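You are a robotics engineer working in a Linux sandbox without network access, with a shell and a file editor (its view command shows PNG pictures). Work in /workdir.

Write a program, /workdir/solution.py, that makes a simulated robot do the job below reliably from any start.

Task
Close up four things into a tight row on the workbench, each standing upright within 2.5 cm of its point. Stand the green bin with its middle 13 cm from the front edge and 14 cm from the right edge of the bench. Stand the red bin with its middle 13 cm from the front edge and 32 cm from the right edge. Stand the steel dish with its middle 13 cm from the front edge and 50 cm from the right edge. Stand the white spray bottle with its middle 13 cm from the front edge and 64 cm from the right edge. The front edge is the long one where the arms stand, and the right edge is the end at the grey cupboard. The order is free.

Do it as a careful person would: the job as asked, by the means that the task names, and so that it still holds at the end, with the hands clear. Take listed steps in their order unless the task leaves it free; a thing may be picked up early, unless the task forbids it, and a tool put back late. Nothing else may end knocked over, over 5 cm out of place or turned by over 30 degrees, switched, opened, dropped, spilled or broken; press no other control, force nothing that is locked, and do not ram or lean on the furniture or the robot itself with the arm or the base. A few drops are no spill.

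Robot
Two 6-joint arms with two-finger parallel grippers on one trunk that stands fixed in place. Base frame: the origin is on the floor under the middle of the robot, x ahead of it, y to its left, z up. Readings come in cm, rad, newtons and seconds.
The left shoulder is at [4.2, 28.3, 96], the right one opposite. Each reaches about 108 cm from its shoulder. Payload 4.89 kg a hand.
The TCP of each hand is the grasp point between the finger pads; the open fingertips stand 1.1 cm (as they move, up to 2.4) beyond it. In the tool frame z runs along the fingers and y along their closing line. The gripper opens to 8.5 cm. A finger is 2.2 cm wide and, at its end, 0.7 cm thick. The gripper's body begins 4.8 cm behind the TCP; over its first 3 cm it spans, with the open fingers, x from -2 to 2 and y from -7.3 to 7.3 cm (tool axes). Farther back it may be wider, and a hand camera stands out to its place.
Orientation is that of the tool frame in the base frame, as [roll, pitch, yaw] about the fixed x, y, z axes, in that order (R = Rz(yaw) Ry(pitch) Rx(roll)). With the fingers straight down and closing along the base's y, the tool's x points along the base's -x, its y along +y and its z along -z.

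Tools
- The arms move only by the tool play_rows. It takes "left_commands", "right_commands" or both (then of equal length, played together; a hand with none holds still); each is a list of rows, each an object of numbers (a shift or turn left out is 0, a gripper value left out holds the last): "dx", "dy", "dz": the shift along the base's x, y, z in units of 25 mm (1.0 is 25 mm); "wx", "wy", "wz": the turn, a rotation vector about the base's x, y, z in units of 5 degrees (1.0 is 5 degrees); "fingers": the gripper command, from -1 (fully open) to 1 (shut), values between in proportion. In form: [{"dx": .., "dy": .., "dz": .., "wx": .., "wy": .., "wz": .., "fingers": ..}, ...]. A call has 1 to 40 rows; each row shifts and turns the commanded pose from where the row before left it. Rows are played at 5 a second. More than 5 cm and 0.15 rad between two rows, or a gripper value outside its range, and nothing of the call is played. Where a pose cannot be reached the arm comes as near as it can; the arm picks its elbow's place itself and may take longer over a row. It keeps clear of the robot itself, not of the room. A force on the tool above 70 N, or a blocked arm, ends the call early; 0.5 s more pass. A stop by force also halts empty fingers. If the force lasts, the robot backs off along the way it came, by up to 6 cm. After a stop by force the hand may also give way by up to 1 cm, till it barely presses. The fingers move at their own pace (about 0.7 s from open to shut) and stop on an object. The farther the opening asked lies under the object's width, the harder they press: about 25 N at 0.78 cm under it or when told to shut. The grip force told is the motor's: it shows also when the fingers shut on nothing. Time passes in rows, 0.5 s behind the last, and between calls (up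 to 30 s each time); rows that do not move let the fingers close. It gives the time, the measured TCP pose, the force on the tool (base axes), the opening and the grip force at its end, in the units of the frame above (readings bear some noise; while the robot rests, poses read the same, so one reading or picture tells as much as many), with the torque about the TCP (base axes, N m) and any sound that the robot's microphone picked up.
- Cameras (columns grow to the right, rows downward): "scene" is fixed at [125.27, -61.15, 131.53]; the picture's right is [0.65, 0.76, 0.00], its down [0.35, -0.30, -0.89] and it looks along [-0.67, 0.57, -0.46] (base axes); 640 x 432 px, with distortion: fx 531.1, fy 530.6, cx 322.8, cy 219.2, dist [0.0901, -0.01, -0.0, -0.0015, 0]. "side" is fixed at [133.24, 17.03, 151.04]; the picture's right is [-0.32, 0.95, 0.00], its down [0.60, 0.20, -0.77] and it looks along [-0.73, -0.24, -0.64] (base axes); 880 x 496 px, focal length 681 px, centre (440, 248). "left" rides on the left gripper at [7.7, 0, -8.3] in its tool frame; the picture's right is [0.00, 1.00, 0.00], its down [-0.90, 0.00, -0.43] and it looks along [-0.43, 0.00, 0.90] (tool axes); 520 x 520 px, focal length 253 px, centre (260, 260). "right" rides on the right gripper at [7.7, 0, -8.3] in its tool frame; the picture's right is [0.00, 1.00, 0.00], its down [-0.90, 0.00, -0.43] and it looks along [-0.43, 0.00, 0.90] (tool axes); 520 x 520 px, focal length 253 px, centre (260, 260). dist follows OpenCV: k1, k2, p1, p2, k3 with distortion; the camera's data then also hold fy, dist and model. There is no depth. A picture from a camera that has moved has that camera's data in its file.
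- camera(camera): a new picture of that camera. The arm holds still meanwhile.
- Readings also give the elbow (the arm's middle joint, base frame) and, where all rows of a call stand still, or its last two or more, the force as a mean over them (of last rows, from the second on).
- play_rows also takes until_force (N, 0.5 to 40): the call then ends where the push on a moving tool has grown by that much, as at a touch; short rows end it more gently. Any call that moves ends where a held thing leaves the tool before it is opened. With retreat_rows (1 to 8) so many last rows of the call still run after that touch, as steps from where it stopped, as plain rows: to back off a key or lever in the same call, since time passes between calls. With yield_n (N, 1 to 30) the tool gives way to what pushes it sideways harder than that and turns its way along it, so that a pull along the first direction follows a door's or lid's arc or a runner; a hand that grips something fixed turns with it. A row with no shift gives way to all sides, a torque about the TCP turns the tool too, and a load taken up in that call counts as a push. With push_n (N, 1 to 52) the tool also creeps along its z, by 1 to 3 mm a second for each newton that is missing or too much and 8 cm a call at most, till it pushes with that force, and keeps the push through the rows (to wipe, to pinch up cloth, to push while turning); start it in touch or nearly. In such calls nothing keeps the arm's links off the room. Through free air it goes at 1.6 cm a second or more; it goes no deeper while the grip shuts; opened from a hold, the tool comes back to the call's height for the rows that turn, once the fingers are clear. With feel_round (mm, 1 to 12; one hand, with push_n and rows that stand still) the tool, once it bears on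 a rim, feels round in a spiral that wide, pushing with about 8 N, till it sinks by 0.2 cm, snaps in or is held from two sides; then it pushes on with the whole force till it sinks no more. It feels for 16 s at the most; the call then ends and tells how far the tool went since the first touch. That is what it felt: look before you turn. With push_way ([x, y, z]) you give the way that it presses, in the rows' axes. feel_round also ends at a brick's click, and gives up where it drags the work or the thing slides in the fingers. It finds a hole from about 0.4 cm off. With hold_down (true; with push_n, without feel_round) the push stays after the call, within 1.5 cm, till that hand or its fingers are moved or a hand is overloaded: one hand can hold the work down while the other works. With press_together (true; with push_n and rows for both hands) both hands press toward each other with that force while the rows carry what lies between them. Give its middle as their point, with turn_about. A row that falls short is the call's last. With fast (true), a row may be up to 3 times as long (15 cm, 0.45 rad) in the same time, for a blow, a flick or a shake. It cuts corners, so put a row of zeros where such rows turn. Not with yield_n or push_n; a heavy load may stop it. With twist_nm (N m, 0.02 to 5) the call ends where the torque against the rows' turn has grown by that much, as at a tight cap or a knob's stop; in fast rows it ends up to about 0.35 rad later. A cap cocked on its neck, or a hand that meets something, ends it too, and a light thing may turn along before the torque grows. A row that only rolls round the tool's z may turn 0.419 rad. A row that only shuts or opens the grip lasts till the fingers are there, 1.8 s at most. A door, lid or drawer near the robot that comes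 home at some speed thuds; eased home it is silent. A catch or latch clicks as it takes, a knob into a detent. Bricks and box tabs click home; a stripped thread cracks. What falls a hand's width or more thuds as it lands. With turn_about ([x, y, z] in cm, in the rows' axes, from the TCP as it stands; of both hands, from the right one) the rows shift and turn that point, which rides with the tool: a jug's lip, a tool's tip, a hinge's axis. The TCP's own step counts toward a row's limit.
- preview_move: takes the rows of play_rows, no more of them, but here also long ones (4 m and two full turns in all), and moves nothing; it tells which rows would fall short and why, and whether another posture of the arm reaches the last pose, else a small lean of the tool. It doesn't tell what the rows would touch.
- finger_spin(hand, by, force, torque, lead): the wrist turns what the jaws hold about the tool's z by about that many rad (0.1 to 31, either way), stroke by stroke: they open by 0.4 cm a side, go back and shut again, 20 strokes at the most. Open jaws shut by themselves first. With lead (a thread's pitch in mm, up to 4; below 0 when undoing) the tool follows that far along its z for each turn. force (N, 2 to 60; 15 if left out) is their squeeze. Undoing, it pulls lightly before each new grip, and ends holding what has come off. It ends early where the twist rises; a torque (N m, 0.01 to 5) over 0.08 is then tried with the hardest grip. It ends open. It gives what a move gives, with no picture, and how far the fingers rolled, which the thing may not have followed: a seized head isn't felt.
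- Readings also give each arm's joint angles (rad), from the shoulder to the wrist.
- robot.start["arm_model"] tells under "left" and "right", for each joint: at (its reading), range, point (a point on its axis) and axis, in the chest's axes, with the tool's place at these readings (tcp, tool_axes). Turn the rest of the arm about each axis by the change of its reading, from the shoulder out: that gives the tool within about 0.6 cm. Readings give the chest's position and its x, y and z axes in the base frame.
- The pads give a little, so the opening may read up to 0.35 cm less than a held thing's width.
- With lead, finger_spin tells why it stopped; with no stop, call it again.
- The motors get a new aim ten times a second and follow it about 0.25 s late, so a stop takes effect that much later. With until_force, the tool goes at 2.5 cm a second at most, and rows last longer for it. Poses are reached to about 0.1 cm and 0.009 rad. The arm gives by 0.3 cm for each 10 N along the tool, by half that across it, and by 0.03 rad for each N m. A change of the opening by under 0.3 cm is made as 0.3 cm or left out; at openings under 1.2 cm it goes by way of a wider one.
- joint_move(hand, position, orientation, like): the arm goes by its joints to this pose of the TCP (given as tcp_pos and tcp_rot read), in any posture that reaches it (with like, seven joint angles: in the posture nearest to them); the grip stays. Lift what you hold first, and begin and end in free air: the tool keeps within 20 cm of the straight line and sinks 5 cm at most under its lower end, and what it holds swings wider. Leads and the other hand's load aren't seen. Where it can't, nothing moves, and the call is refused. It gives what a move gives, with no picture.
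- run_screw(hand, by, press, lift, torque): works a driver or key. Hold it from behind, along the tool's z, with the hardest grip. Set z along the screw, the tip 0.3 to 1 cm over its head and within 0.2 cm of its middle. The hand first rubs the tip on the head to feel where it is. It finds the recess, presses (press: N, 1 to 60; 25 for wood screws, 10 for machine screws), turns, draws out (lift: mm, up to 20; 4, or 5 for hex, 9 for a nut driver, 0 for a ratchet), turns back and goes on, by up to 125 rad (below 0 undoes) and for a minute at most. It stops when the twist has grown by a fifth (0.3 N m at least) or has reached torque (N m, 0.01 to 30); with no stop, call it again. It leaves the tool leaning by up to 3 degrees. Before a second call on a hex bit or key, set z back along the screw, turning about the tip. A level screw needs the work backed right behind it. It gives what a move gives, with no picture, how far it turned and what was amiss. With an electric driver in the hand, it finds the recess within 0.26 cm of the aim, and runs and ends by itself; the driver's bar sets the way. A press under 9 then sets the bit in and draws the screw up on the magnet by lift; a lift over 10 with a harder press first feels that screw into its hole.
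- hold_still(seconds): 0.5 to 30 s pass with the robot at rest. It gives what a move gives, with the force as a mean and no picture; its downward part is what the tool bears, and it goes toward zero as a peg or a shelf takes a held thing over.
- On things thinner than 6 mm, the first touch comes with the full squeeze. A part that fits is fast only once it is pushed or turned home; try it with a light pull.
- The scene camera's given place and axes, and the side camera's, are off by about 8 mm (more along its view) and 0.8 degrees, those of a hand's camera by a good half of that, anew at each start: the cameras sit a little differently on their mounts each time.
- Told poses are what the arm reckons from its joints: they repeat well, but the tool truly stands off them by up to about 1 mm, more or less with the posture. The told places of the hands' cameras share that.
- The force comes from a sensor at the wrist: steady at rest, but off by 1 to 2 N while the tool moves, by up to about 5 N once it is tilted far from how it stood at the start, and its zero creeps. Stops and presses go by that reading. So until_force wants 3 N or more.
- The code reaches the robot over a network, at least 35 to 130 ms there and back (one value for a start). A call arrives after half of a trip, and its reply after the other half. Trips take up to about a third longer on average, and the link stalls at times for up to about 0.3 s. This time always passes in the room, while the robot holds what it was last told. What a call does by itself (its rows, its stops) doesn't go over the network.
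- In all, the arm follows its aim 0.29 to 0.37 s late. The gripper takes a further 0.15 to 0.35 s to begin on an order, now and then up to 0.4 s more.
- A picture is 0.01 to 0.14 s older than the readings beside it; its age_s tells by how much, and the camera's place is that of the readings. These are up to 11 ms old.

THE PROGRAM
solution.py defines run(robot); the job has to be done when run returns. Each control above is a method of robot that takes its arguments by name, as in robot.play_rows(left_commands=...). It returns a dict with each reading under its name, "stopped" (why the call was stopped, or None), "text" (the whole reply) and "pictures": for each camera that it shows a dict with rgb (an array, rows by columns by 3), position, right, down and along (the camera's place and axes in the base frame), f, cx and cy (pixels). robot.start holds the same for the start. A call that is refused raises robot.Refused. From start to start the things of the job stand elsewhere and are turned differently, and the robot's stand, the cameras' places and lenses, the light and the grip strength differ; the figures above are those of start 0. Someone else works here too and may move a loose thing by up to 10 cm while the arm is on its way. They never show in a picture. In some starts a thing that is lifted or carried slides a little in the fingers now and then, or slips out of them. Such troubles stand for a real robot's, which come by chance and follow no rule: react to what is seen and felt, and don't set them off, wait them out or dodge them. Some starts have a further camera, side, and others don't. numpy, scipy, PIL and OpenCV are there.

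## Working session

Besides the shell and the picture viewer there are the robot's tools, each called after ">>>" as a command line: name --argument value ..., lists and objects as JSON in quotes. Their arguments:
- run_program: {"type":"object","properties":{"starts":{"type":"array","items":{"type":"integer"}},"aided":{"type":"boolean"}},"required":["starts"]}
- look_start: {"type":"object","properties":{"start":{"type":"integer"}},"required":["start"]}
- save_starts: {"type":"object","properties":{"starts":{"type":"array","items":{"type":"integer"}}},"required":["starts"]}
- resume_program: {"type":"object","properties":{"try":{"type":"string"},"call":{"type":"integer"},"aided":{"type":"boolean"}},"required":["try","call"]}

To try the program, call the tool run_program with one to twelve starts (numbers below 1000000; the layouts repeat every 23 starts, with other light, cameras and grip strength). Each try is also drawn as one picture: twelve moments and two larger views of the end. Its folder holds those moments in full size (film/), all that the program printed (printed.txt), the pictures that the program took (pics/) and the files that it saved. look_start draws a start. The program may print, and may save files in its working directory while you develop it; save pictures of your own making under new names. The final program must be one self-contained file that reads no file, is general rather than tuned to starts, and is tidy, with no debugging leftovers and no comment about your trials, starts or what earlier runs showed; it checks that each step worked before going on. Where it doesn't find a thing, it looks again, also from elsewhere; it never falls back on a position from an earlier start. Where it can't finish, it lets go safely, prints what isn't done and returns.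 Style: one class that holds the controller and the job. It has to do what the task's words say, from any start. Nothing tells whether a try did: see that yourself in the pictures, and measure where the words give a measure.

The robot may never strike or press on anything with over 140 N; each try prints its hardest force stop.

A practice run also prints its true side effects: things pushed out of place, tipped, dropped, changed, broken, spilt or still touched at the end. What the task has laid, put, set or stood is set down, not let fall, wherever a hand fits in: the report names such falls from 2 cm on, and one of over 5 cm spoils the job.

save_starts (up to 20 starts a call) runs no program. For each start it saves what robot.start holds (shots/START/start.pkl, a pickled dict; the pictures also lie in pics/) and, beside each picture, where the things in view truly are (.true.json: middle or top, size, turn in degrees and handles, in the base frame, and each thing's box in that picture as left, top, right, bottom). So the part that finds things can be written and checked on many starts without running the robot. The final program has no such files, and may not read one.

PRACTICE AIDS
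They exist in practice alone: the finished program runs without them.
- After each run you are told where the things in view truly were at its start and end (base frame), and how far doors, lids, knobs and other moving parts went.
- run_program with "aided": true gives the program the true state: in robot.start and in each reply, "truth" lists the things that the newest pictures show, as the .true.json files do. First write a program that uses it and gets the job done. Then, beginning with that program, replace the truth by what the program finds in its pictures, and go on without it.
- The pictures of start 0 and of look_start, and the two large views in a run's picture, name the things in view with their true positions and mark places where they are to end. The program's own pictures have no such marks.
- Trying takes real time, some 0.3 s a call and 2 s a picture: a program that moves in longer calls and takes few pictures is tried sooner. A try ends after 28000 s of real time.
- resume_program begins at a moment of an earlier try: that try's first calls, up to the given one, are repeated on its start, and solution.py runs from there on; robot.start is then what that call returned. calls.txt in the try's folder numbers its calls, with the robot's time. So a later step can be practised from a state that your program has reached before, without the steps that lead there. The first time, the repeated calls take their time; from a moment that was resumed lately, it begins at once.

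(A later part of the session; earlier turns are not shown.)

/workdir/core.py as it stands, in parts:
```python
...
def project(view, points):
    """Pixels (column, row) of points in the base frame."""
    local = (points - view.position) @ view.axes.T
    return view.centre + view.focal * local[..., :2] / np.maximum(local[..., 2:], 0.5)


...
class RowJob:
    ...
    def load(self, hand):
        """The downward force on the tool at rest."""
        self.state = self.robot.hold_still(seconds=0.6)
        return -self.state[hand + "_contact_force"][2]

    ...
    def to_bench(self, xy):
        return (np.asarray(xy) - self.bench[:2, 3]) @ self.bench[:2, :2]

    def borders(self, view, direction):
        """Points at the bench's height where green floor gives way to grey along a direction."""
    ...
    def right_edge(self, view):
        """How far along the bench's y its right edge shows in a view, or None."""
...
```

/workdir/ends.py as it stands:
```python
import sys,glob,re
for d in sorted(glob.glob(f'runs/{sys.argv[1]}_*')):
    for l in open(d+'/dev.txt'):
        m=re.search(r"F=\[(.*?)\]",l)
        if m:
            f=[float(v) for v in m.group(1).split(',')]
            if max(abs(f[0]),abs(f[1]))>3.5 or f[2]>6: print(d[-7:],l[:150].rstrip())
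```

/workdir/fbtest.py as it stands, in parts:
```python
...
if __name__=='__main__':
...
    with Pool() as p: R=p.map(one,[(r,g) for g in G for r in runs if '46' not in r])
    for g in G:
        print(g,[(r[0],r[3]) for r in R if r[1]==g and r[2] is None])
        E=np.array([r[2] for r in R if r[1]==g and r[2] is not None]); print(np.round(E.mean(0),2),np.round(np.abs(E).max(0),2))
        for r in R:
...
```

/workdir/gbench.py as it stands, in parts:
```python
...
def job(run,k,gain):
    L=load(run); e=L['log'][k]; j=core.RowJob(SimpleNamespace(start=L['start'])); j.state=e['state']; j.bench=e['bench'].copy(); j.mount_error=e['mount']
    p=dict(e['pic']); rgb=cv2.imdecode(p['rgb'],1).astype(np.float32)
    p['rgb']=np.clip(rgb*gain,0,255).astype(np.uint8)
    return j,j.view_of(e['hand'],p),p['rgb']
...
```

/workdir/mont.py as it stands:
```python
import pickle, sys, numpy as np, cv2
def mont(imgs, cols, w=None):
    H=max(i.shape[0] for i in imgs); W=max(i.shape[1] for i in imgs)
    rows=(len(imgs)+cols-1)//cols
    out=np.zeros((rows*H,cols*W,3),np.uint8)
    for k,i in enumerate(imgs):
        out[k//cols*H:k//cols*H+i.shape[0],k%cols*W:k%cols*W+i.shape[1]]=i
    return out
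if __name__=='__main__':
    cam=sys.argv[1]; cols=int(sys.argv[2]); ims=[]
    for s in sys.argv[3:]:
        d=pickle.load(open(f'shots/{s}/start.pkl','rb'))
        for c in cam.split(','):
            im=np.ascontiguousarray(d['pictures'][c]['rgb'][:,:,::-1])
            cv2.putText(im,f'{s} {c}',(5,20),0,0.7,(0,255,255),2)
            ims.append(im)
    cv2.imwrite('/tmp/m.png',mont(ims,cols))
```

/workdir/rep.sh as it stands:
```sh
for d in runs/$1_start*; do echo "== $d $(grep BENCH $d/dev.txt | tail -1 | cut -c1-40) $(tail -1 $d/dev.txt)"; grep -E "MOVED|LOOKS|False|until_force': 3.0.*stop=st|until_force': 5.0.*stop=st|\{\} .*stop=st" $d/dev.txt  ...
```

>>> run_program --starts '[47,48,49,50,51,52,53,54,55,56,57,58]'

```text
start 47: the program ran to its end; ended at 364 s after 177 calls; force stops 0; side effects: none; picture: runs/021_start47/film.png
truly, at the start (base frame, cm): green parts bin middle [71.4, -28.9, 84.2], turned -90.0 degrees; workbench middle [90.8, 89.2, 39.0], turned -90.0 degrees; red parts bin middle [67.2, 0.2, 84.2], turned -90.0 degrees; steel parts dish middle [70.3, 20.7, 80.1], turned -1.0 degrees; cleaner spray middle [75.5, 55.1, 91.5], turned 0.0 degrees; cleaner spray trigger middle [71.8, 55.1, 100.5], turned to -0.0 degrees (shut 0.0, open 20.0); lead wire middle [82.9, 32.4, 78.2]; lead wire middle [85.9, 35.7, 78.2]; lead wire middle [89.5, 31.7, 78.2]; thermostat middle [83.5, 9.1, 78.9], turned 2.0 degrees; thermostat middle [87.3, 12.4, 78.9], turned 7.0 degrees; lead wire middle [93.2, 36.9, 78.2]; tester power switch middle [87.0, -38.0, 83.8], slid to 0.0 (shut 0.0, open 1.8)
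truly, at the end (base frame, cm): green parts bin middle [68.2, -42.2, 84.3], turned -90.0 degrees; workbench middle [90.8, 89.2, 39.0], turned -90.0 degrees; red parts bin middle [68.1, -24.2, 84.3], turned -90.0 degrees; steel parts dish middle [68.3, -5.9, 80.1], turned 3.0 degrees; cleaner spray middle [67.7, 7.9, 91.5], turned 0.0 degrees
truly, parts that move: cleaner spray trigger turns from 0 (shut) to 20 (open) degrees: -0 at the start, -0 to -0 on the way, -0 at the end; tester power switch slides from 0 (shut) to 18 (open) mm: 0 at the start, 0 to 0 on the way, 0 at the end; counting scale tare button slides from 0 (shut) to 2 (open) mm: -0 at the start, -0 to -0 on the way, -0 at the end; test key slides from 0 (shut) to 4 (open) mm: -0 at the start, -0 to -0 on the way, -0 at the end; probe arm turns from -3 (shut) to 100 (open) degrees: 100 at the start, 100 to 100 on the way, 100 at the end; top second small parts cabinet drawer slides from 0 (shut) to 125 (open) mm: 0 at the start, 0 to 0 on the way, 0 at the end
done: the green bin stands 0.1 cm from its point
done: the red bin stands 0.2 cm from its point
done: the steel dish stands 0.6 cm from its point
done: the spray bottle stands 0.1 cm from its point

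start 48: the program ran to its end; ended at 361 s after 155 calls; force stops 0; side effects: none; picture: runs/021_start48/film.png
truly, at the start (base frame, cm): green parts bin middle [70.2, -16.9, 84.2], turned -90.0 degrees; workbench middle [95.8, 94.2, 39.0], turned -90.0 degrees; red parts bin middle [73.0, 1.0, 84.2], turned -90.0 degrees; steel parts dish middle [69.7, 24.9, 80.1], turned -6.0 degrees; cleaner spray middle [65.0, 64.2, 91.5], turned 0.0 degrees; cleaner spray trigger middle [61.3, 64.2, 100.5], turned to -0.0 degrees (shut 0.0, open 20.0)
truly, at the end (base frame, cm): green parts bin middle [73.0, -36.7, 84.3], turned -90.0 degrees; workbench middle [95.8, 94.2, 39.0], turned -90.0 degrees; red parts bin middle [73.0, -18.8, 84.3], turned -90.0 degrees; steel parts dish middle [73.1, -0.7, 80.1], turned -6.0 degrees; cleaner spray middle [72.7, 13.5, 91.5], turned 0.0 degrees; cleaner spray trigger middle [69.1, 13.5, 100.5], turned to -0.0 degrees (shut 0.0, open 20.0)
truly, parts that move: cleaner spray trigger turns from 0 (shut) to 20 (open) degrees: -0 at the start, -0 to -0 on the way, -0 at the end; tester power switch slides from 0 (shut) to 18 (open) mm: 0 at the start, 0 to 0 on the way, 0 at the end; test key slides from 0 (shut) to 4 (open) mm: -0 at the start, -0 to -0 on the way, -0 at the end; probe arm turns from -3 (shut) to 100 (open) degrees: 100 at the start, 100 to 100 on the way, 100 at the end; counting scale tare button slides from 0 (shut) to 2 (open) mm: -0 at the start, -0 to -0 on the way, -0 at the end
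done: the green bin stands 0.3 cm from its point
done: the red bin stands 0.1 cm from its point
done: the steel dish stands 0.3 cm from its point
done: the spray bottle stands 0.3 cm from its point

start 49: the program ran to its end; ended at 343 s after 153 calls; force stops 0; side effects: none; picture: runs/021_start49/film.png
truly, at the start (base frame, cm): green parts bin middle [75.3, -33.3, 84.2], turned -90.0 degrees; workbench middle [100.8, 89.2, 39.0], turned -90.0 degrees; red parts bin middle [75.4, -17.0, 84.2], turned -90.0 degrees; steel parts dish middle [81.2, 8.2, 80.1], turned -174.0 degrees; cleaner spray middle [73.9, 45.1, 91.5], turned 0.0 degrees; cleaner spray trigger middle [70.2, 45.1, 100.5], turned to -0.0 degrees (shut 0.0, open 20.0)
truly, at the end (base frame, cm): green parts bin middle [78.3, -42.0, 84.3], turned -90.0 degrees; workbench middle [100.8, 89.2, 39.0], turned -90.0 degrees; red parts bin middle [78.2, -24.0, 84.3], turned -90.0 degrees; steel parts dish middle [77.8, -6.0, 80.1], turned -172.0 degrees; cleaner spray middle [77.7, 8.1, 91.5], turned 0.0 degrees
truly, parts that move: cleaner spray trigger turns from 0 (shut) to 20 (open) degrees: -0 at the start, -0 to -0 on the way, -0 at the end; tester power switch slides from 0 (shut) to 18 (open) mm: 0 at the start, 0 to 0 on the way, 0 at the end; test key slides from 0 (shut) to 4 (open) mm: -0 at the start, -0 to -0 on the way, -0 at the end; probe arm turns from -3 (shut) to 100 (open) degrees: 100 at the start, 100 to 100 on the way, 100 at the end; counting scale tare button slides from 0 (shut) to 2 (open) mm: -0 at the start, -0 to -0 on the way, -0 at the end
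done: the green bin stands 0.3 cm from its point
done: the red bin stands 0.2 cm from its point
done: the steel dish stands 0.6 cm from its point
done: the spray bottle stands 0.0 cm from its point

start 50: the program ran to its end; ended at 287 s after 128 calls; force stops 0; side effects: none; picture: runs/021_start50/film.png
truly, at the start (base frame, cm): green parts bin middle [69.5, -19.7, 84.2], turned -90.0 degrees; workbench middle [95.8, 89.2, 39.0], turned -90.0 degrees; red parts bin middle [70.2, 0.9, 84.2], turned -90.0 degrees; steel parts dish middle [73.0, 21.0, 80.1], turned -90.0 degrees; cleaner spray middle [75.8, 50.3, 91.5], turned 0.0 degrees; cleaner spray trigger middle [72.1, 50.3, 100.5], turned to -0.0 degrees (shut 0.0, open 20.0); tester power switch middle [92.0, -38.0, 83.8], slid to 0.0 (shut 0.0, open 1.8); test key middle [93.0, -33.5, 83.5], slid to -0.0 (shut 0.0, open 0.4)
truly, at the end (base frame, cm): green parts bin middle [73.2, -41.9, 84.3], turned -90.0 degrees; workbench middle [95.8, 89.2, 39.0], turned -90.0 degrees; red parts bin middle [73.0, -24.1, 84.3], turned -90.0 degrees; steel parts dish middle [72.8, -6.3, 80.1], turned -94.0 degrees; cleaner spray middle [72.7, 8.3, 91.5], turned 0.0 degrees
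truly, parts that move: cleaner spray trigger turns from 0 (shut) to 20 (open) degrees: -0 at the start, -0 to -0 on the way, -0 at the end; tester power switch slides from 0 (shut) to 18 (open) mm: 0 at the start, 0 to 0 on the way, 0 at the end; test key slides from 0 (shut) to 4 (open) mm: -0 at the start, -0 to -0 on the way, -0 at the end; probe arm turns from -3 (shut) to 100 (open) degrees: 100 at the start, 100 to 100 on the way, 100 at the end; counting scale tare button slides from 0 (shut) to 2 (open) mm: -0 at the start, -0 to -0 on the way, -0 at the end
done: the green bin stands 0.3 cm from its point
done: the red bin stands 0.2 cm from its point
done: the steel dish stands 0.6 cm from its point
done: the spray bottle stands 0.4 cm from its point

start 51: the program ran to its end; ended at 297 s after 126 calls; force stops 0; side effects: none; picture: runs/021_start51/film.png
truly, at the start (base frame, cm): green parts bin middle [75.1, -19.7, 84.2], turned -90.0 degrees; workbench middle [100.8, 89.2, 39.0], turned -90.0 degrees; red parts bin middle [75.9, 8.9, 84.2], turned -90.0 degrees; steel parts dish middle [74.5, 26.3, 80.1], turned -176.0 degrees; cleaner spray middle [70.4, 41.0, 91.5], turned 0.0 degrees; cleaner spray trigger middle [66.7, 41.0, 100.5], turned to -0.0 degrees (shut 0.0, open 20.0)
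truly, at the end (base frame, cm): green parts bin middle [78.2, -42.2, 84.3], turned -90.0 degrees; workbench middle [100.8, 89.2, 39.0], turned -90.0 degrees; red parts bin middle [78.3, -24.0, 84.3], turned -90.0 degrees; steel parts dish middle [78.2, -5.8, 80.1], turned 156.0 degrees; cleaner spray middle [78.0, 7.8, 91.5], turned 0.0 degrees
truly, parts that move: cleaner spray trigger turns from 0 (shut) to 20 (open) degrees: -0 at the start, -0 to -0 on the way, -0 at the end; tester power switch slides from 0 (shut) to 18 (open) mm: 0 at the start, 0 to 0 on the way, 0 at the end; test key slides from 0 (shut) to 4 (open) mm: -0 at the start, -0 to -0 on the way, -0 at the end; probe arm turns from -3 (shut) to 100 (open) degrees: 100 at the start, 100 to 100 on the way, 100 at the end; counting scale tare button slides from 0 (shut) to 2 (open) mm: -0 at the start, -0 to -0 on the way, -0 at the end
done: the green bin stands 0.1 cm from its point
done: the red bin stands 0.3 cm from its point
done: the steel dish stands 0.5 cm from its point
done: the spray bottle stands 0.2 cm from its point

start 52: the program ran to its end; ended at 296 s after 128 calls; force stops 0; side effects: none; picture: runs/021_start52/film.png
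truly, at the start (base frame, cm): green parts bin middle [72.1, -27.2, 84.2], turned -90.0 degrees; workbench middle [95.8, 94.3, 39.0], turned -90.0 degrees; red parts bin middle [73.3, -0.6, 84.2], turned -90.0 degrees; steel parts dish middle [79.3, 25.4, 80.1], turned 93.0 degrees; cleaner spray middle [72.5, 59.4, 91.5], turned 0.0 degrees; cleaner spray trigger middle [68.9, 59.4, 100.5], turned to -0.0 degrees (shut 0.0, open 20.0)
truly, at the end (base frame, cm): green parts bin middle [73.1, -37.0, 84.3], turned -90.0 degrees; workbench middle [95.8, 94.3, 39.0], turned -90.0 degrees; red parts bin middle [73.1, -19.1, 84.3], turned -90.0 degrees; steel parts dish middle [72.7, -1.6, 80.1], turned 91.0 degrees; cleaner spray middle [72.6, 12.6, 91.5], turned 0.0 degrees; cleaner spray trigger middle [68.9, 12.6, 100.5], turned to -0.0 degrees (shut 0.0, open 20.0)
truly, parts that move: cleaner spray trigger turns from 0 (shut) to 20 (open) degrees: -0 at the start, -0 to -0 on the way, -0 at the end; tester power switch slides from 0 (shut) to 18 (open) mm: 0 at the start, 0 to 0 on the way, 0 at the end; test key slides from 0 (shut) to 4 (open) mm: -0 at the start, -0 to -0 on the way, -0 at the end; probe arm turns from -3 (shut) to 100 (open) degrees: 100 at the start, 100 to 100 on the way, 100 at the end; counting scale tare button slides from 0 (shut) to 2 (open) mm: -0 at the start, -0 to -0 on the way, -0 at the end
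done: the green bin stands 0.1 cm from its point
done: the red bin stands 0.1 cm from its point
done: the steel dish stands 0.3 cm from its point
done: the spray bottle stands 0.2 cm from its point

start 53: the program ran to its end; ended at 269 s after 125 calls; force stops 0; side effects: none; picture: runs/021_start53/film.png
truly, at the start (base frame, cm): green parts bin middle [68.5, -28.5, 84.2], turned -90.0 degrees; workbench middle [90.8, 94.2, 39.0], turned -90.0 degrees; red parts bin middle [64.1, 4.8, 84.2], turned -90.0 degrees; steel parts dish middle [72.7, 22.8, 80.1], turned -94.0 degrees; cleaner spray middle [75.2, 38.1, 91.5], turned 0.0 degrees; cleaner spray trigger middle [71.5, 38.1, 100.5], turned to -0.0 degrees (shut 0.0, open 20.0); tester power switch middle [87.0, -33.0, 83.8], slid to 0.0 (shut 0.0, open 1.8); test key middle [88.0, -28.5, 83.5], slid to -0.0 (shut 0.0, open 0.4); probe arm middle [96.3, -22.5, 91.1], turned to 100.0 degrees (shut -3.0, open 100.0); marker pen middle [88.0, -45.0, 78.9], turned 0.0 degrees; lead wire middle [82.9, 37.4, 78.2]; thermostat middle [83.5, 14.1, 78.9], turned 2.0 degrees
truly, at the end (base frame, cm): green parts bin middle [68.2, -36.9, 84.3], turned -90.0 degrees; workbench middle [90.8, 94.2, 39.0], turned -90.0 degrees; red parts bin middle [68.1, -19.0, 84.3], turned -90.0 degrees; steel parts dish middle [68.1, -0.7, 80.1], turned -91.0 degrees; cleaner spray middle [67.9, 13.1, 91.5], turned -1.0 degrees; cleaner spray trigger middle [64.3, 13.2, 100.5], turned to -0.0 degrees (shut 0.0, open 20.0)
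truly, parts that move: cleaner spray trigger turns from 0 (shut) to 20 (open) degrees: -0 at the start, -0 to -0 on the way, -0 at the end; tester power switch slides from 0 (shut) to 18 (open) mm: 0 at the start, 0 to 0 on the way, 0 at the end; test key slides from 0 (shut) to 4 (open) mm: -0 at the start, -0 to -0 on the way, -0 at the end; probe arm turns from -3 (shut) to 100 (open) degrees: 100 at the start, 100 to 100 on the way, 100 at the end
done: the green bin stands 0.2 cm from its point
done: the red bin stands 0.2 cm from its point
done: the steel dish stands 0.3 cm from its point
done: the spray bottle stands 0.2 cm from its point

start 54: the program ran to its end; ended at 345 s after 164 calls; force stops 0; side effects: none; picture: runs/021_start54/film.png
truly, at the start (base frame, cm): green parts bin middle [72.9, -35.4, 84.2], turned -90.0 degrees; workbench middle [95.8, 89.2, 39.0], turned -90.0 degrees; red parts bin middle [68.9, -7.8, 84.2], turned -90.0 degrees; steel parts dish middle [77.5, 15.8, 80.1], turned -93.0 degrees; cleaner spray middle [76.8, 60.3, 91.5], turned 0.0 degrees; cleaner spray trigger middle [73.1, 60.3, 100.5], turned to -0.0 degrees (shut 0.0, open 20.0)
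truly, at the end (base frame, cm): green parts bin middle [73.1, -42.4, 84.3], turned -90.0 degrees; workbench middle [95.8, 89.2, 39.0], turned -90.0 degrees; red parts bin middle [73.0, -24.4, 84.3], turned -90.0 degrees; steel parts dish middle [72.5, -6.7, 80.1], turned -98.0 degrees; cleaner spray middle [73.0, 7.8, 91.5], turned -1.0 degrees
truly, parts that move: cleaner spray trigger turns from 0 (shut) to 20 (open) degrees: -0 at the start, -0 to -0 on the way, -0 at the end; tester power switch slides from 0 (shut) to 18 (open) mm: 0 at the start, 0 to 0 on the way, 0 at the end; test key slides from 0 (shut) to 4 (open) mm: -0 at the start, -0 to -0 on the way, -0 at the end; probe arm turns from -3 (shut) to 100 (open) degrees: 100 at the start, 100 to 100 on the way, 100 at the end; counting scale tare button slides from 0 (shut) to 2 (open) mm: -0 at the start, -0 to -0 on the way, -0 at the end
done: the green bin stands 0.1 cm from its point
done: the red bin stands 0.2 cm from its point
done: the steel dish stands 0.6 cm from its point
done: the spray bottle stands 0.1 cm from its point

start 55: the program ran to its end; ended at 303 s after 130 calls; force stops 0; side effects: none; picture: runs/021_start55/film.png
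truly, at the start (base frame, cm): green parts bin middle [76.2, -20.3, 84.2], turned -90.0 degrees; workbench middle [95.8, 89.2, 39.0], turned -90.0 degrees; red parts bin middle [68.9, 4.4, 84.2], turned -90.0 degrees; steel parts dish middle [77.1, 21.8, 80.1], turned 174.0 degrees; cleaner spray middle [79.5, 41.4, 91.5], turned 0.0 degrees; cleaner spray trigger middle [75.8, 41.4, 100.5], turned to -0.0 degrees (shut 0.0, open 20.0)
truly, at the end (base frame, cm): green parts bin middle [73.0, -41.8, 84.3], turned -90.0 degrees; workbench middle [95.8, 89.2, 39.0], turned -90.0 degrees; red parts bin middle [73.2, -23.9, 84.3], turned -89.0 degrees; steel parts dish middle [73.0, -6.1, 80.1], turned 176.0 degrees; cleaner spray middle [73.0, 8.3, 91.5], turned 0.0 degrees
truly, parts that move: cleaner spray trigger turns from 0 (shut) to 20 (open) degrees: -0 at the start, -0 to -0 on the way, -0 at the end; counting scale tare button slides from 0 (shut) to 2 (open) mm: -0 at the start, -0 to -0 on the way, -0 at the end; tester power switch slides from 0 (shut) to 18 (open) mm: 0 at the start, 0 to 0 on the way, 0 at the end; test key slides from 0 (shut) to 4 (open) mm: -0 at the start, -0 to -0 on the way, -0 at the end; probe arm turns from -3 (shut) to 100 (open) degrees: 100 at the start, 100 to 100 on the way, 100 at the end
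done: the green bin stands 0.5 cm from its point
done: the red bin stands 0.1 cm from its point
done: the steel dish stands 0.6 cm from its point
done: the spray bottle stands 0.4 cm from its point

start 56: the program ran to its end; ended at 288 s after 129 calls; force stops 0; side effects: none; picture: runs/021_start56/film.png
truly, at the start (base frame, cm): green parts bin middle [69.7, -35.4, 84.2], turned -90.0 degrees; workbench middle [90.8, 89.2, 39.0], turned -90.0 degrees; red parts bin middle [63.4, -2.0, 84.2], turned -90.0 degrees; steel parts dish middle [70.3, 14.4, 80.1], turned 89.0 degrees; cleaner spray middle [76.6, 52.8, 91.5], turned 0.0 degrees; tester power switch middle [87.0, -38.0, 83.8], slid to 0.0 (shut 0.0, open 1.8); test key middle [88.0, -33.5, 83.5], slid to -0.0 (shut 0.0, open 0.4); probe arm middle [96.3, -27.5, 91.1], turned to 100.0 degrees (shut -3.0, open 100.0); cleaner spray trigger middle [72.9, 52.8, 100.5], turned to -0.0 degrees (shut 0.0, open 20.0); marker pen middle [88.0, -50.0, 78.9], turned 0.0 degrees; sleeve middle [91.2, -7.1, 78.5], turned 178.0 degrees; sleeve middle [91.4, -6.3, 78.7], turned -54.0 degrees
truly, at the end (base frame, cm): green parts bin middle [68.2, -42.3, 84.3], turned -90.0 degrees; workbench middle [90.8, 89.2, 39.0], turned -90.0 degrees; red parts bin middle [68.2, -24.4, 84.3], turned -90.0 degrees; steel parts dish middle [68.1, -6.4, 80.1], turned 95.0 degrees; cleaner spray middle [67.8, 7.7, 91.5], turned 0.0 degrees
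truly, parts that move: tester power switch slides from 0 (shut) to 18 (open) mm: 0 at the start, 0 to 0 on the way, 0 at the end; test key slides from 0 (shut) to 4 (open) mm: -0 at the start, -0 to -0 on the way, -0 at the end; probe arm turns from -3 (shut) to 100 (open) degrees: 100 at the start, 100 to 100 on the way, 100 at the end; cleaner spray trigger turns from 0 (shut) to 20 (open) degrees: -0 at the start, -0 to -0 on the way, -0 at the end; counting scale tare button slides from 0 (shut) to 2 (open) mm: -0 at the start, -0 to -0 on the way, -0 at the end
done: the green bin stands 0.2 cm from its point
done: the red bin stands 0.3 cm from its point
done: the steel dish stands 0.4 cm from its point
done: the spray bottle stands 0.3 cm from its point

start 57: the program ran to its end; ended at 441 s after 224 calls; force stops 0; side effects: none; picture: runs/021_start57/film.png
truly, at the start (base frame, cm): green parts bin middle [69.6, -18.8, 84.2], turned -90.0 degrees; workbench middle [90.8, 94.3, 39.0], turned -90.0 degrees; red parts bin middle [65.3, 3.8, 84.2], turned -90.0 degrees; steel parts dish middle [72.3, 21.8, 80.1], turned -97.0 degrees; cleaner spray middle [62.7, 49.2, 91.5], turned 0.0 degrees; cleaner spray trigger middle [59.1, 49.2, 100.5], turned to -0.0 degrees (shut 0.0, open 20.0); test key middle [88.0, -28.5, 83.5], slid to -0.0 (shut 0.0, open 0.4); tester power switch middle [87.0, -33.0, 83.8], slid to 0.0 (shut 0.0, open 1.8)
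truly, at the end (base frame, cm): green parts bin middle [68.0, -37.1, 84.3], turned -90.0 degrees; workbench middle [90.8, 94.3, 39.0], turned -90.0 degrees; red parts bin middle [67.9, -19.1, 84.3], turned -90.0 degrees; steel parts dish middle [68.2, -1.2, 80.1], turned 168.0 degrees; cleaner spray middle [68.3, 12.8, 91.5], turned 0.0 degrees; cleaner spray trigger middle [64.6, 12.8, 100.5], turned to -0.0 degrees (shut 0.0, open 20.0)
truly, parts that move: cleaner spray trigger turns from 0 (shut) to 20 (open) degrees: -0 at the start, -0 to -0 on the way, -0 at the end; test key slides from 0 (shut) to 4 (open) mm: -0 at the start, -0 to -0 on the way, -0 at the end; tester power switch slides from 0 (shut) to 18 (open) mm: 0 at the start, 0 to 0 on the way, 0 at the end; probe arm turns from -3 (shut) to 100 (open) degrees: 100 at the start, 100 to 100 on the way, 100 at the end; counting scale tare button slides from 0 (shut) to 2 (open) mm: -0 at the start, -0 to -0 on the way, -0 at the end
done: the green bin stands 0.2 cm from its point
done: the red bin stands 0.3 cm from its point
done: the steel dish stands 0.5 cm from its point
done: the spray bottle stands 0.2 cm from its point

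start 58: the program ran to its end; ended at 323 s after 153 calls; force stops 0; side effects: none; picture: runs/021_start58/film.png
truly, at the start (base frame, cm): green parts bin middle [70.6, -16.6, 84.2], turned -90.0 degrees; workbench middle [95.8, 94.2, 39.0], turned -90.0 degrees; red parts bin middle [72.0, 6.3, 84.2], turned -90.0 degrees; steel parts dish middle [68.6, 26.1, 80.1], turned -172.0 degrees; cleaner spray middle [70.1, 41.0, 91.5], turned 0.0 degrees; cleaner spray trigger middle [66.4, 41.0, 100.5], turned to -0.0 degrees (shut 0.0, open 20.0); lead wire middle [87.9, 37.4, 78.2]; thermostat middle [88.5, 14.1, 78.9], turned 2.0 degrees; lead wire middle [90.9, 40.7, 78.2]; thermostat middle [92.3, 17.4, 78.9], turned 7.0 degrees; lead wire middle [94.5, 36.7, 78.2]; tester power switch middle [92.0, -33.0, 83.8], slid to 0.0 (shut 0.0, open 1.8); test key middle [93.0, -28.5, 83.5], slid to -0.0 (shut 0.0, open 0.4); thermostat middle [95.9, 13.4, 78.9], turned 1.0 degrees; thermostat middle [99.3, 18.6, 78.9], turned 9.0 degrees; lead wire middle [98.2, 41.9, 78.2]
truly, at the end (base frame, cm): green parts bin middle [73.3, -37.3, 84.3], turned -90.0 degrees; workbench middle [95.8, 94.2, 39.0], turned -90.0 degrees; red parts bin middle [73.0, -19.4, 84.3], turned -90.0 degrees; steel parts dish middle [73.2, -1.0, 80.1], turned -167.0 degrees; cleaner spray middle [72.9, 12.6, 91.5], turned 0.0 degrees; cleaner spray trigger middle [69.2, 12.6, 100.5], turned to -0.0 degrees (shut 0.0, open 20.0)
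truly, parts that move: cleaner spray trigger turns from 0 (shut) to 20 (open) degrees: -0 at the start, -0 to -0 on the way, -0 at the end; tester power switch slides from 0 (shut) to 18 (open) mm: 0 at the start, 0 to 0 on the way, 0 at the end; test key slides from 0 (shut) to 4 (open) mm: -0 at the start, -0 to -0 on the way, -0 at the end; probe arm turns from -3 (shut) to 100 (open) degrees: 100 at the start, 100 to 100 on the way, 100 at the end; counting scale tare button slides from 0 (shut) to 2 (open) mm: -0 at the start, -0 to -0 on the way, -0 at the end
done: the green bin stands 0.2 cm from its point
done: the red bin stands 0.2 cm from its point
done: the steel dish stands 0.2 cm from its point
done: the spray bottle stands 0.2 cm from its point
```

```bash
cd /workdir; sh rep.sh 021 30 | cut -c1-200; python3 ends.py 021 | head -30
```

```text
== runs/021_start47 BENCH [ 55.04 -56.22  78.  ] 0.03 {'left cpu 21.074805241
  t=74.1 right rows=19 {'until_force': 3.0} pos=[69.99, -36.39, 90.19] F=[0.5, -0.2, 0.0] T=[0.06, 0.06, -0.01] w=0.56 g=0.0 stop=stopped in row 7 (right hand): the force on the tool changed
CARRY green bin False
  t=299.6 left rows=32 {'until_force': 3.0} pos=[68.05, 32.36, 104.89] F=[0.2, -0.9, -7.5] T=[0.08, 0.04, 0.0] w=2.39 g=22.8 stop=stopped in row 16 (left hand): the force on the tool changed
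CARRY spray bottle False
== runs/021_start48 BENCH [ 60.11 -50.75  78.  ] 0.03 {'left cpu 20.370206082
view 18 check green bin: False [ 3.8 -9.1 -0.1] 
view 20 right t=94.2 confirm green bin True LOOKS=2 [ 74.3 -26.   -0.1] MOVED [ 70.2 -16.7   0.1]
== runs/021_start49 BENCH [ 64.58 -55.97  78.  ] -0.08 {'lef cpu 19.37951285
  t=195.0 left rows=8 {'until_force': 5.0} pos=[73.79, 7.95, 83.36] F=[0.1, -0.6, -0.2] T=[0.12, -0.1, 0.04] w=4.57 g=0.1 stop=stopped in row 8 (left hand): the force on the tool changed by 
view 31 left t=206.1 confirm steel dish True LOOKS=2 [76.1 16.   0. ] MOVED [81.4  7.9  0. ]
== runs/021_start50 BENCH [ 60.07 -56.03  78.  ] 0.04 {'left cpu 16.320203752
== runs/021_start51 BENCH [ 65.  -56.1  78. ] -0.09 {'left': cpu 16.052791313
== runs/021_start52 BENCH [ 59.87 -51.23  78.  ] 0.16 {'left cpu 16.89039333
== runs/021_start53 BENCH [ 55.16 -50.98  78.  ] 0.05 {'left cpu 16.583148189
== runs/021_start54 BENCH [ 59.63 -56.26  78.  ] -0.26 {'lef cpu 20.424202261
  t=266.9 left rows=35 {'until_force': 3.0} pos=[73.09, 46.43, 104.79] F=[-0.2, -0.1, -7.6] T=[0.0, -0.04, 0.01] w=2.4 g=28.1 stop=stopped in row 11 (left hand): the force on the tool change
CARRY spray bottle False
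== runs/021_start55 BENCH [ 60.31 -55.99  78.  ] 0.42 {'left cpu 17.433881343
== runs/021_start56 BENCH [ 54.75 -56.25  78.  ] -0.19 {'lef cpu 16.356794181
== runs/021_start57 BENCH [ 55.31 -51.18  78.  ] 0.1 {'left' cpu 25.061465793
  t=251.6 left rows=34 {'until_force': 3.0} pos=[62.94, 49.3, 105.47] F=[-0.1, 0.0, -5.2] T=[0.04, -0.03, -0.01] w=2.39 g=40.0 stop=stopped in row 2 (left hand): the force on the tool change
CARRY spray bottle False
CARRY spray bottle False
CARRY spray bottle False
  t=372.2 left rows=34 {'until_force': 3.0} pos=[62.91, 40.63, 104.84] F=[-0.1, -0.4, -8.0] T=[0.04, -0.02, 0.0] w=2.39 g=39.9 stop=stopped in row 11 (left hand): the force on the tool chang
CARRY spray bottle False
== runs/021_start58 BENCH [ 60.13 -51.32  78.  ] 0.16 {'left cpu 19.336212572
  t=78.6 right rows=22 {'until_force': 3.0} pos=[70.93, -34.61, 90.14] F=[-0.5, -0.8, 0.0] T=[0.01, -0.09, 0.02] w=0.65 g=0.4 stop=stopped in row 12 (right hand): the force on the tool chang
CARRY green bin False
```

```bash
cd /workdir; python3 - <<'EOF'
s=open('fbtest.py').read()
s=s.replace("runs=sorted(glob.glob('runs/01[34]_start*'))","runs=sorted(glob.glob('runs/014_start*')+glob.glob('runs/02*_start*')); runs=[r for r in runs if glob.glob(r+'/log.pkl')]; G=eval(sys.argv[1])")
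s=s.replace("for g in (1.7,0.55) for r","for g in G for r").replace("for g in (1.7,0.55):","for g in G:")
s+="""        for r in R:
            if r[1]==g and r[2] is not None and np.abs(r[2]).max()>0.3: print('   ',r[0],np.round(r[2],2))
"""
open('fbtest.py','w').write(s)
EOF
python3 fbtest.py "[1.0,1.4,1.7,2.0]"
```

```text
1.0 []
[0. 0. 0. 0. 0. 0.] [0. 0. 0. 0. 0. 0.]
1.4 []
[0.08 0.09 9.87 0.1  0.01 0.01] [2.520e+00 1.940e+00 2.001e+02 1.850e+00 4.000e-02 6.000e-02]
    runs/021_start50 [-6.100e-01  1.200e-01  2.001e+02  3.900e-01  3.000e-02  0.000e+00]
    runs/021_start54 [2.520e+00 1.940e+00 2.696e+01 1.850e+00 0.000e+00 1.000e-02]
1.7 [('runs/014_start35', "AssertionError('other path')"), ('runs/021_start51', "AssertionError('other path')")]
[0.23 0.86 2.61 0.09 0.01 0.02] [ 2.6  16.35 27.77  1.6   0.06  0.06]
    runs/014_start42 [ 2.6  16.35 27.77  0.38  0.06  0.  ]
    runs/021_start54 [2.330e+00 1.970e+00 2.698e+01 1.600e+00 0.000e+00 1.000e-02]
2.0 [('runs/021_start52', "AssertionError('other path')")]
[0.06 0.06 4.59 0.04 0.02 0.05] [ 2.3   1.47 81.8   0.45  0.15  0.68]
    runs/014_start42 [ 2.3   1.47 19.23  0.27  0.06  0.68]
    runs/021_start51 [-7.00e-01  0.00e+00  8.18e+01  4.50e-01  4.00e-02  0.00e+00]
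```

```bash
cd /workdir; cat > edbg.py <<'EOF'
import sys, numpy as np, cv2
args=sys.argv[1:]; sys.argv=['x','gr','0','core']
import gbench, core
from core import *
from mont import mont
ims=[]
for a in args:
    run,gain,ks=a.split(':'); run='runs/'+run
    for k in map(int,ks.split(',')):
        j,v,rgb=gbench.job(run,k,float(gain)); j.bench=gbench.load(run)['log'][12]['bench']
        P,w=j.borders(v,j.bench[:2,1]); loc=j.to_bench(P); keep=(loc[:,0]>.5)&(loc[:,0]<10)
        im=rgb[...,::-1].copy(); px=project(v,np.c_[P,np.full(len(P),78)]).round().astype(int)
        im[px[:,1],px[:,0]]=(255,0,0); im[px[keep,1],px[keep,0]]=(0,0,255)
        print(a,k,j.right_edge(v),'w at 0',w[keep&(np.abs(loc[:,1])<.9)].sum().round(2),'w else',w[keep&(np.abs(loc[:,1])>.9)].sum().round(2))
        ims.append(im)
cv2.imwrite('/tmp/m1.png',mont(ims,3))
EOF
python3 edbg.py 021_start50:1.4:5,6,7 021_start54:1.4:5,6,7 014_start42:1.7:4,5,6; sed -n '/PLAN steel/,+14p' runs/021_start49/dev.txt | cut -c1-200 | head -30
```

```text
021_start50:1.4:5,6,7 5 -0.011990373131540898 w at 0 5.89 w else 3.02
021_start50:1.4:5,6,7 6 34.33496655507797 w at 0 6.69 w else 16.13
021_start50:1.4:5,6,7 7 29.69475732433413 w at 0 6.45 w else 12.6
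021_start54:1.4:5,6,7 5 38.52924408980105 w at 0 6.21 w else 11.62
021_start54:1.4:5,6,7 6 34.23397963089461 w at 0 7.32 w else 8.24
021_start54:1.4:5,6,7 7 0.06724753130994947 w at 0 8.31 w else 7.79
014_start42:1.7:4,5,6 4 -0.13996360814733017 w at 0 4.64 w else 2.55
014_start42:1.7:4,5,6 5 39.381102906070794 w at 0 4.94 w else 13.74
014_start42:1.7:4,5,6 6 -0.05013361390860676 w at 0 4.14 w else 0.0
PLAN steel dish left score=3.3 open=4.5 at [74.1  8.  82.4] rpy [ 20.   0. -90.] -> [70.4 -6.  82.4] end [ 77.7  -6.  -90.1]
  t=177.1 left rows=1 {} pos=[77.69, 10.32, 113.71] F=[-0.2, 0.5, 0.0] T=[-0.05, -0.03, 0.02] w=4.54 g=0.0 stop=None []
  t=191.8 left rows=27 {'until_force': 5.0} pos=[72.38, 7.95, 87.22] F=[0.1, -1.0, -0.4] T=[0.15, -0.03, 0.05] w=4.54 g=0.1 stop=None []
view 29 check steel dish: True [-0.4  0.2  0. ] 
  t=195.0 left rows=8 {'until_force': 5.0} pos=[73.79, 7.95, 83.36] F=[0.1, -0.6, -0.2] T=[0.12, -0.1, 0.04] w=4.57 g=0.1 stop=stopped in row 8 (left hand): the force on the tool changed by as much as
  t=204.0 left rows=1 {} pos=[77.92, 10.14, 113.68] F=[0.7, 0.1, 0.0] T=[-0.01, 0.06, 0.01] w=8.53 g=0.1 stop=None []
  stock 31: fresh+ [] hints {'red b': [77.8, -24.0, 0.2]}
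view 31 left t=206.1 confirm steel dish True LOOKS=2 [76.1 16.   0. ] MOVED [81.4  7.9  0. ]
  stock 32: fresh+ ['red b'] hints {}
view 32 right t=213.4 confirm green bin True  [ 77.8 -41.8   0.3] 
  stock 33: fresh+ [] hints {}
view 33 left t=219.7 confirm spray bottle True  [73.8 45.   0.2] 
  stock 34: fresh+ [] hints {}
view 34 left t=222.6 confirm steel dish True  [76.2 16.1  0. ] 
PLAN steel dish left score=3.2 open=4.5 at [69.9 19.8 82.4] rpy [-20.   0.  60.] -> [71.3 -2.3 82.4] end [77.7 -6.  59.9]
```

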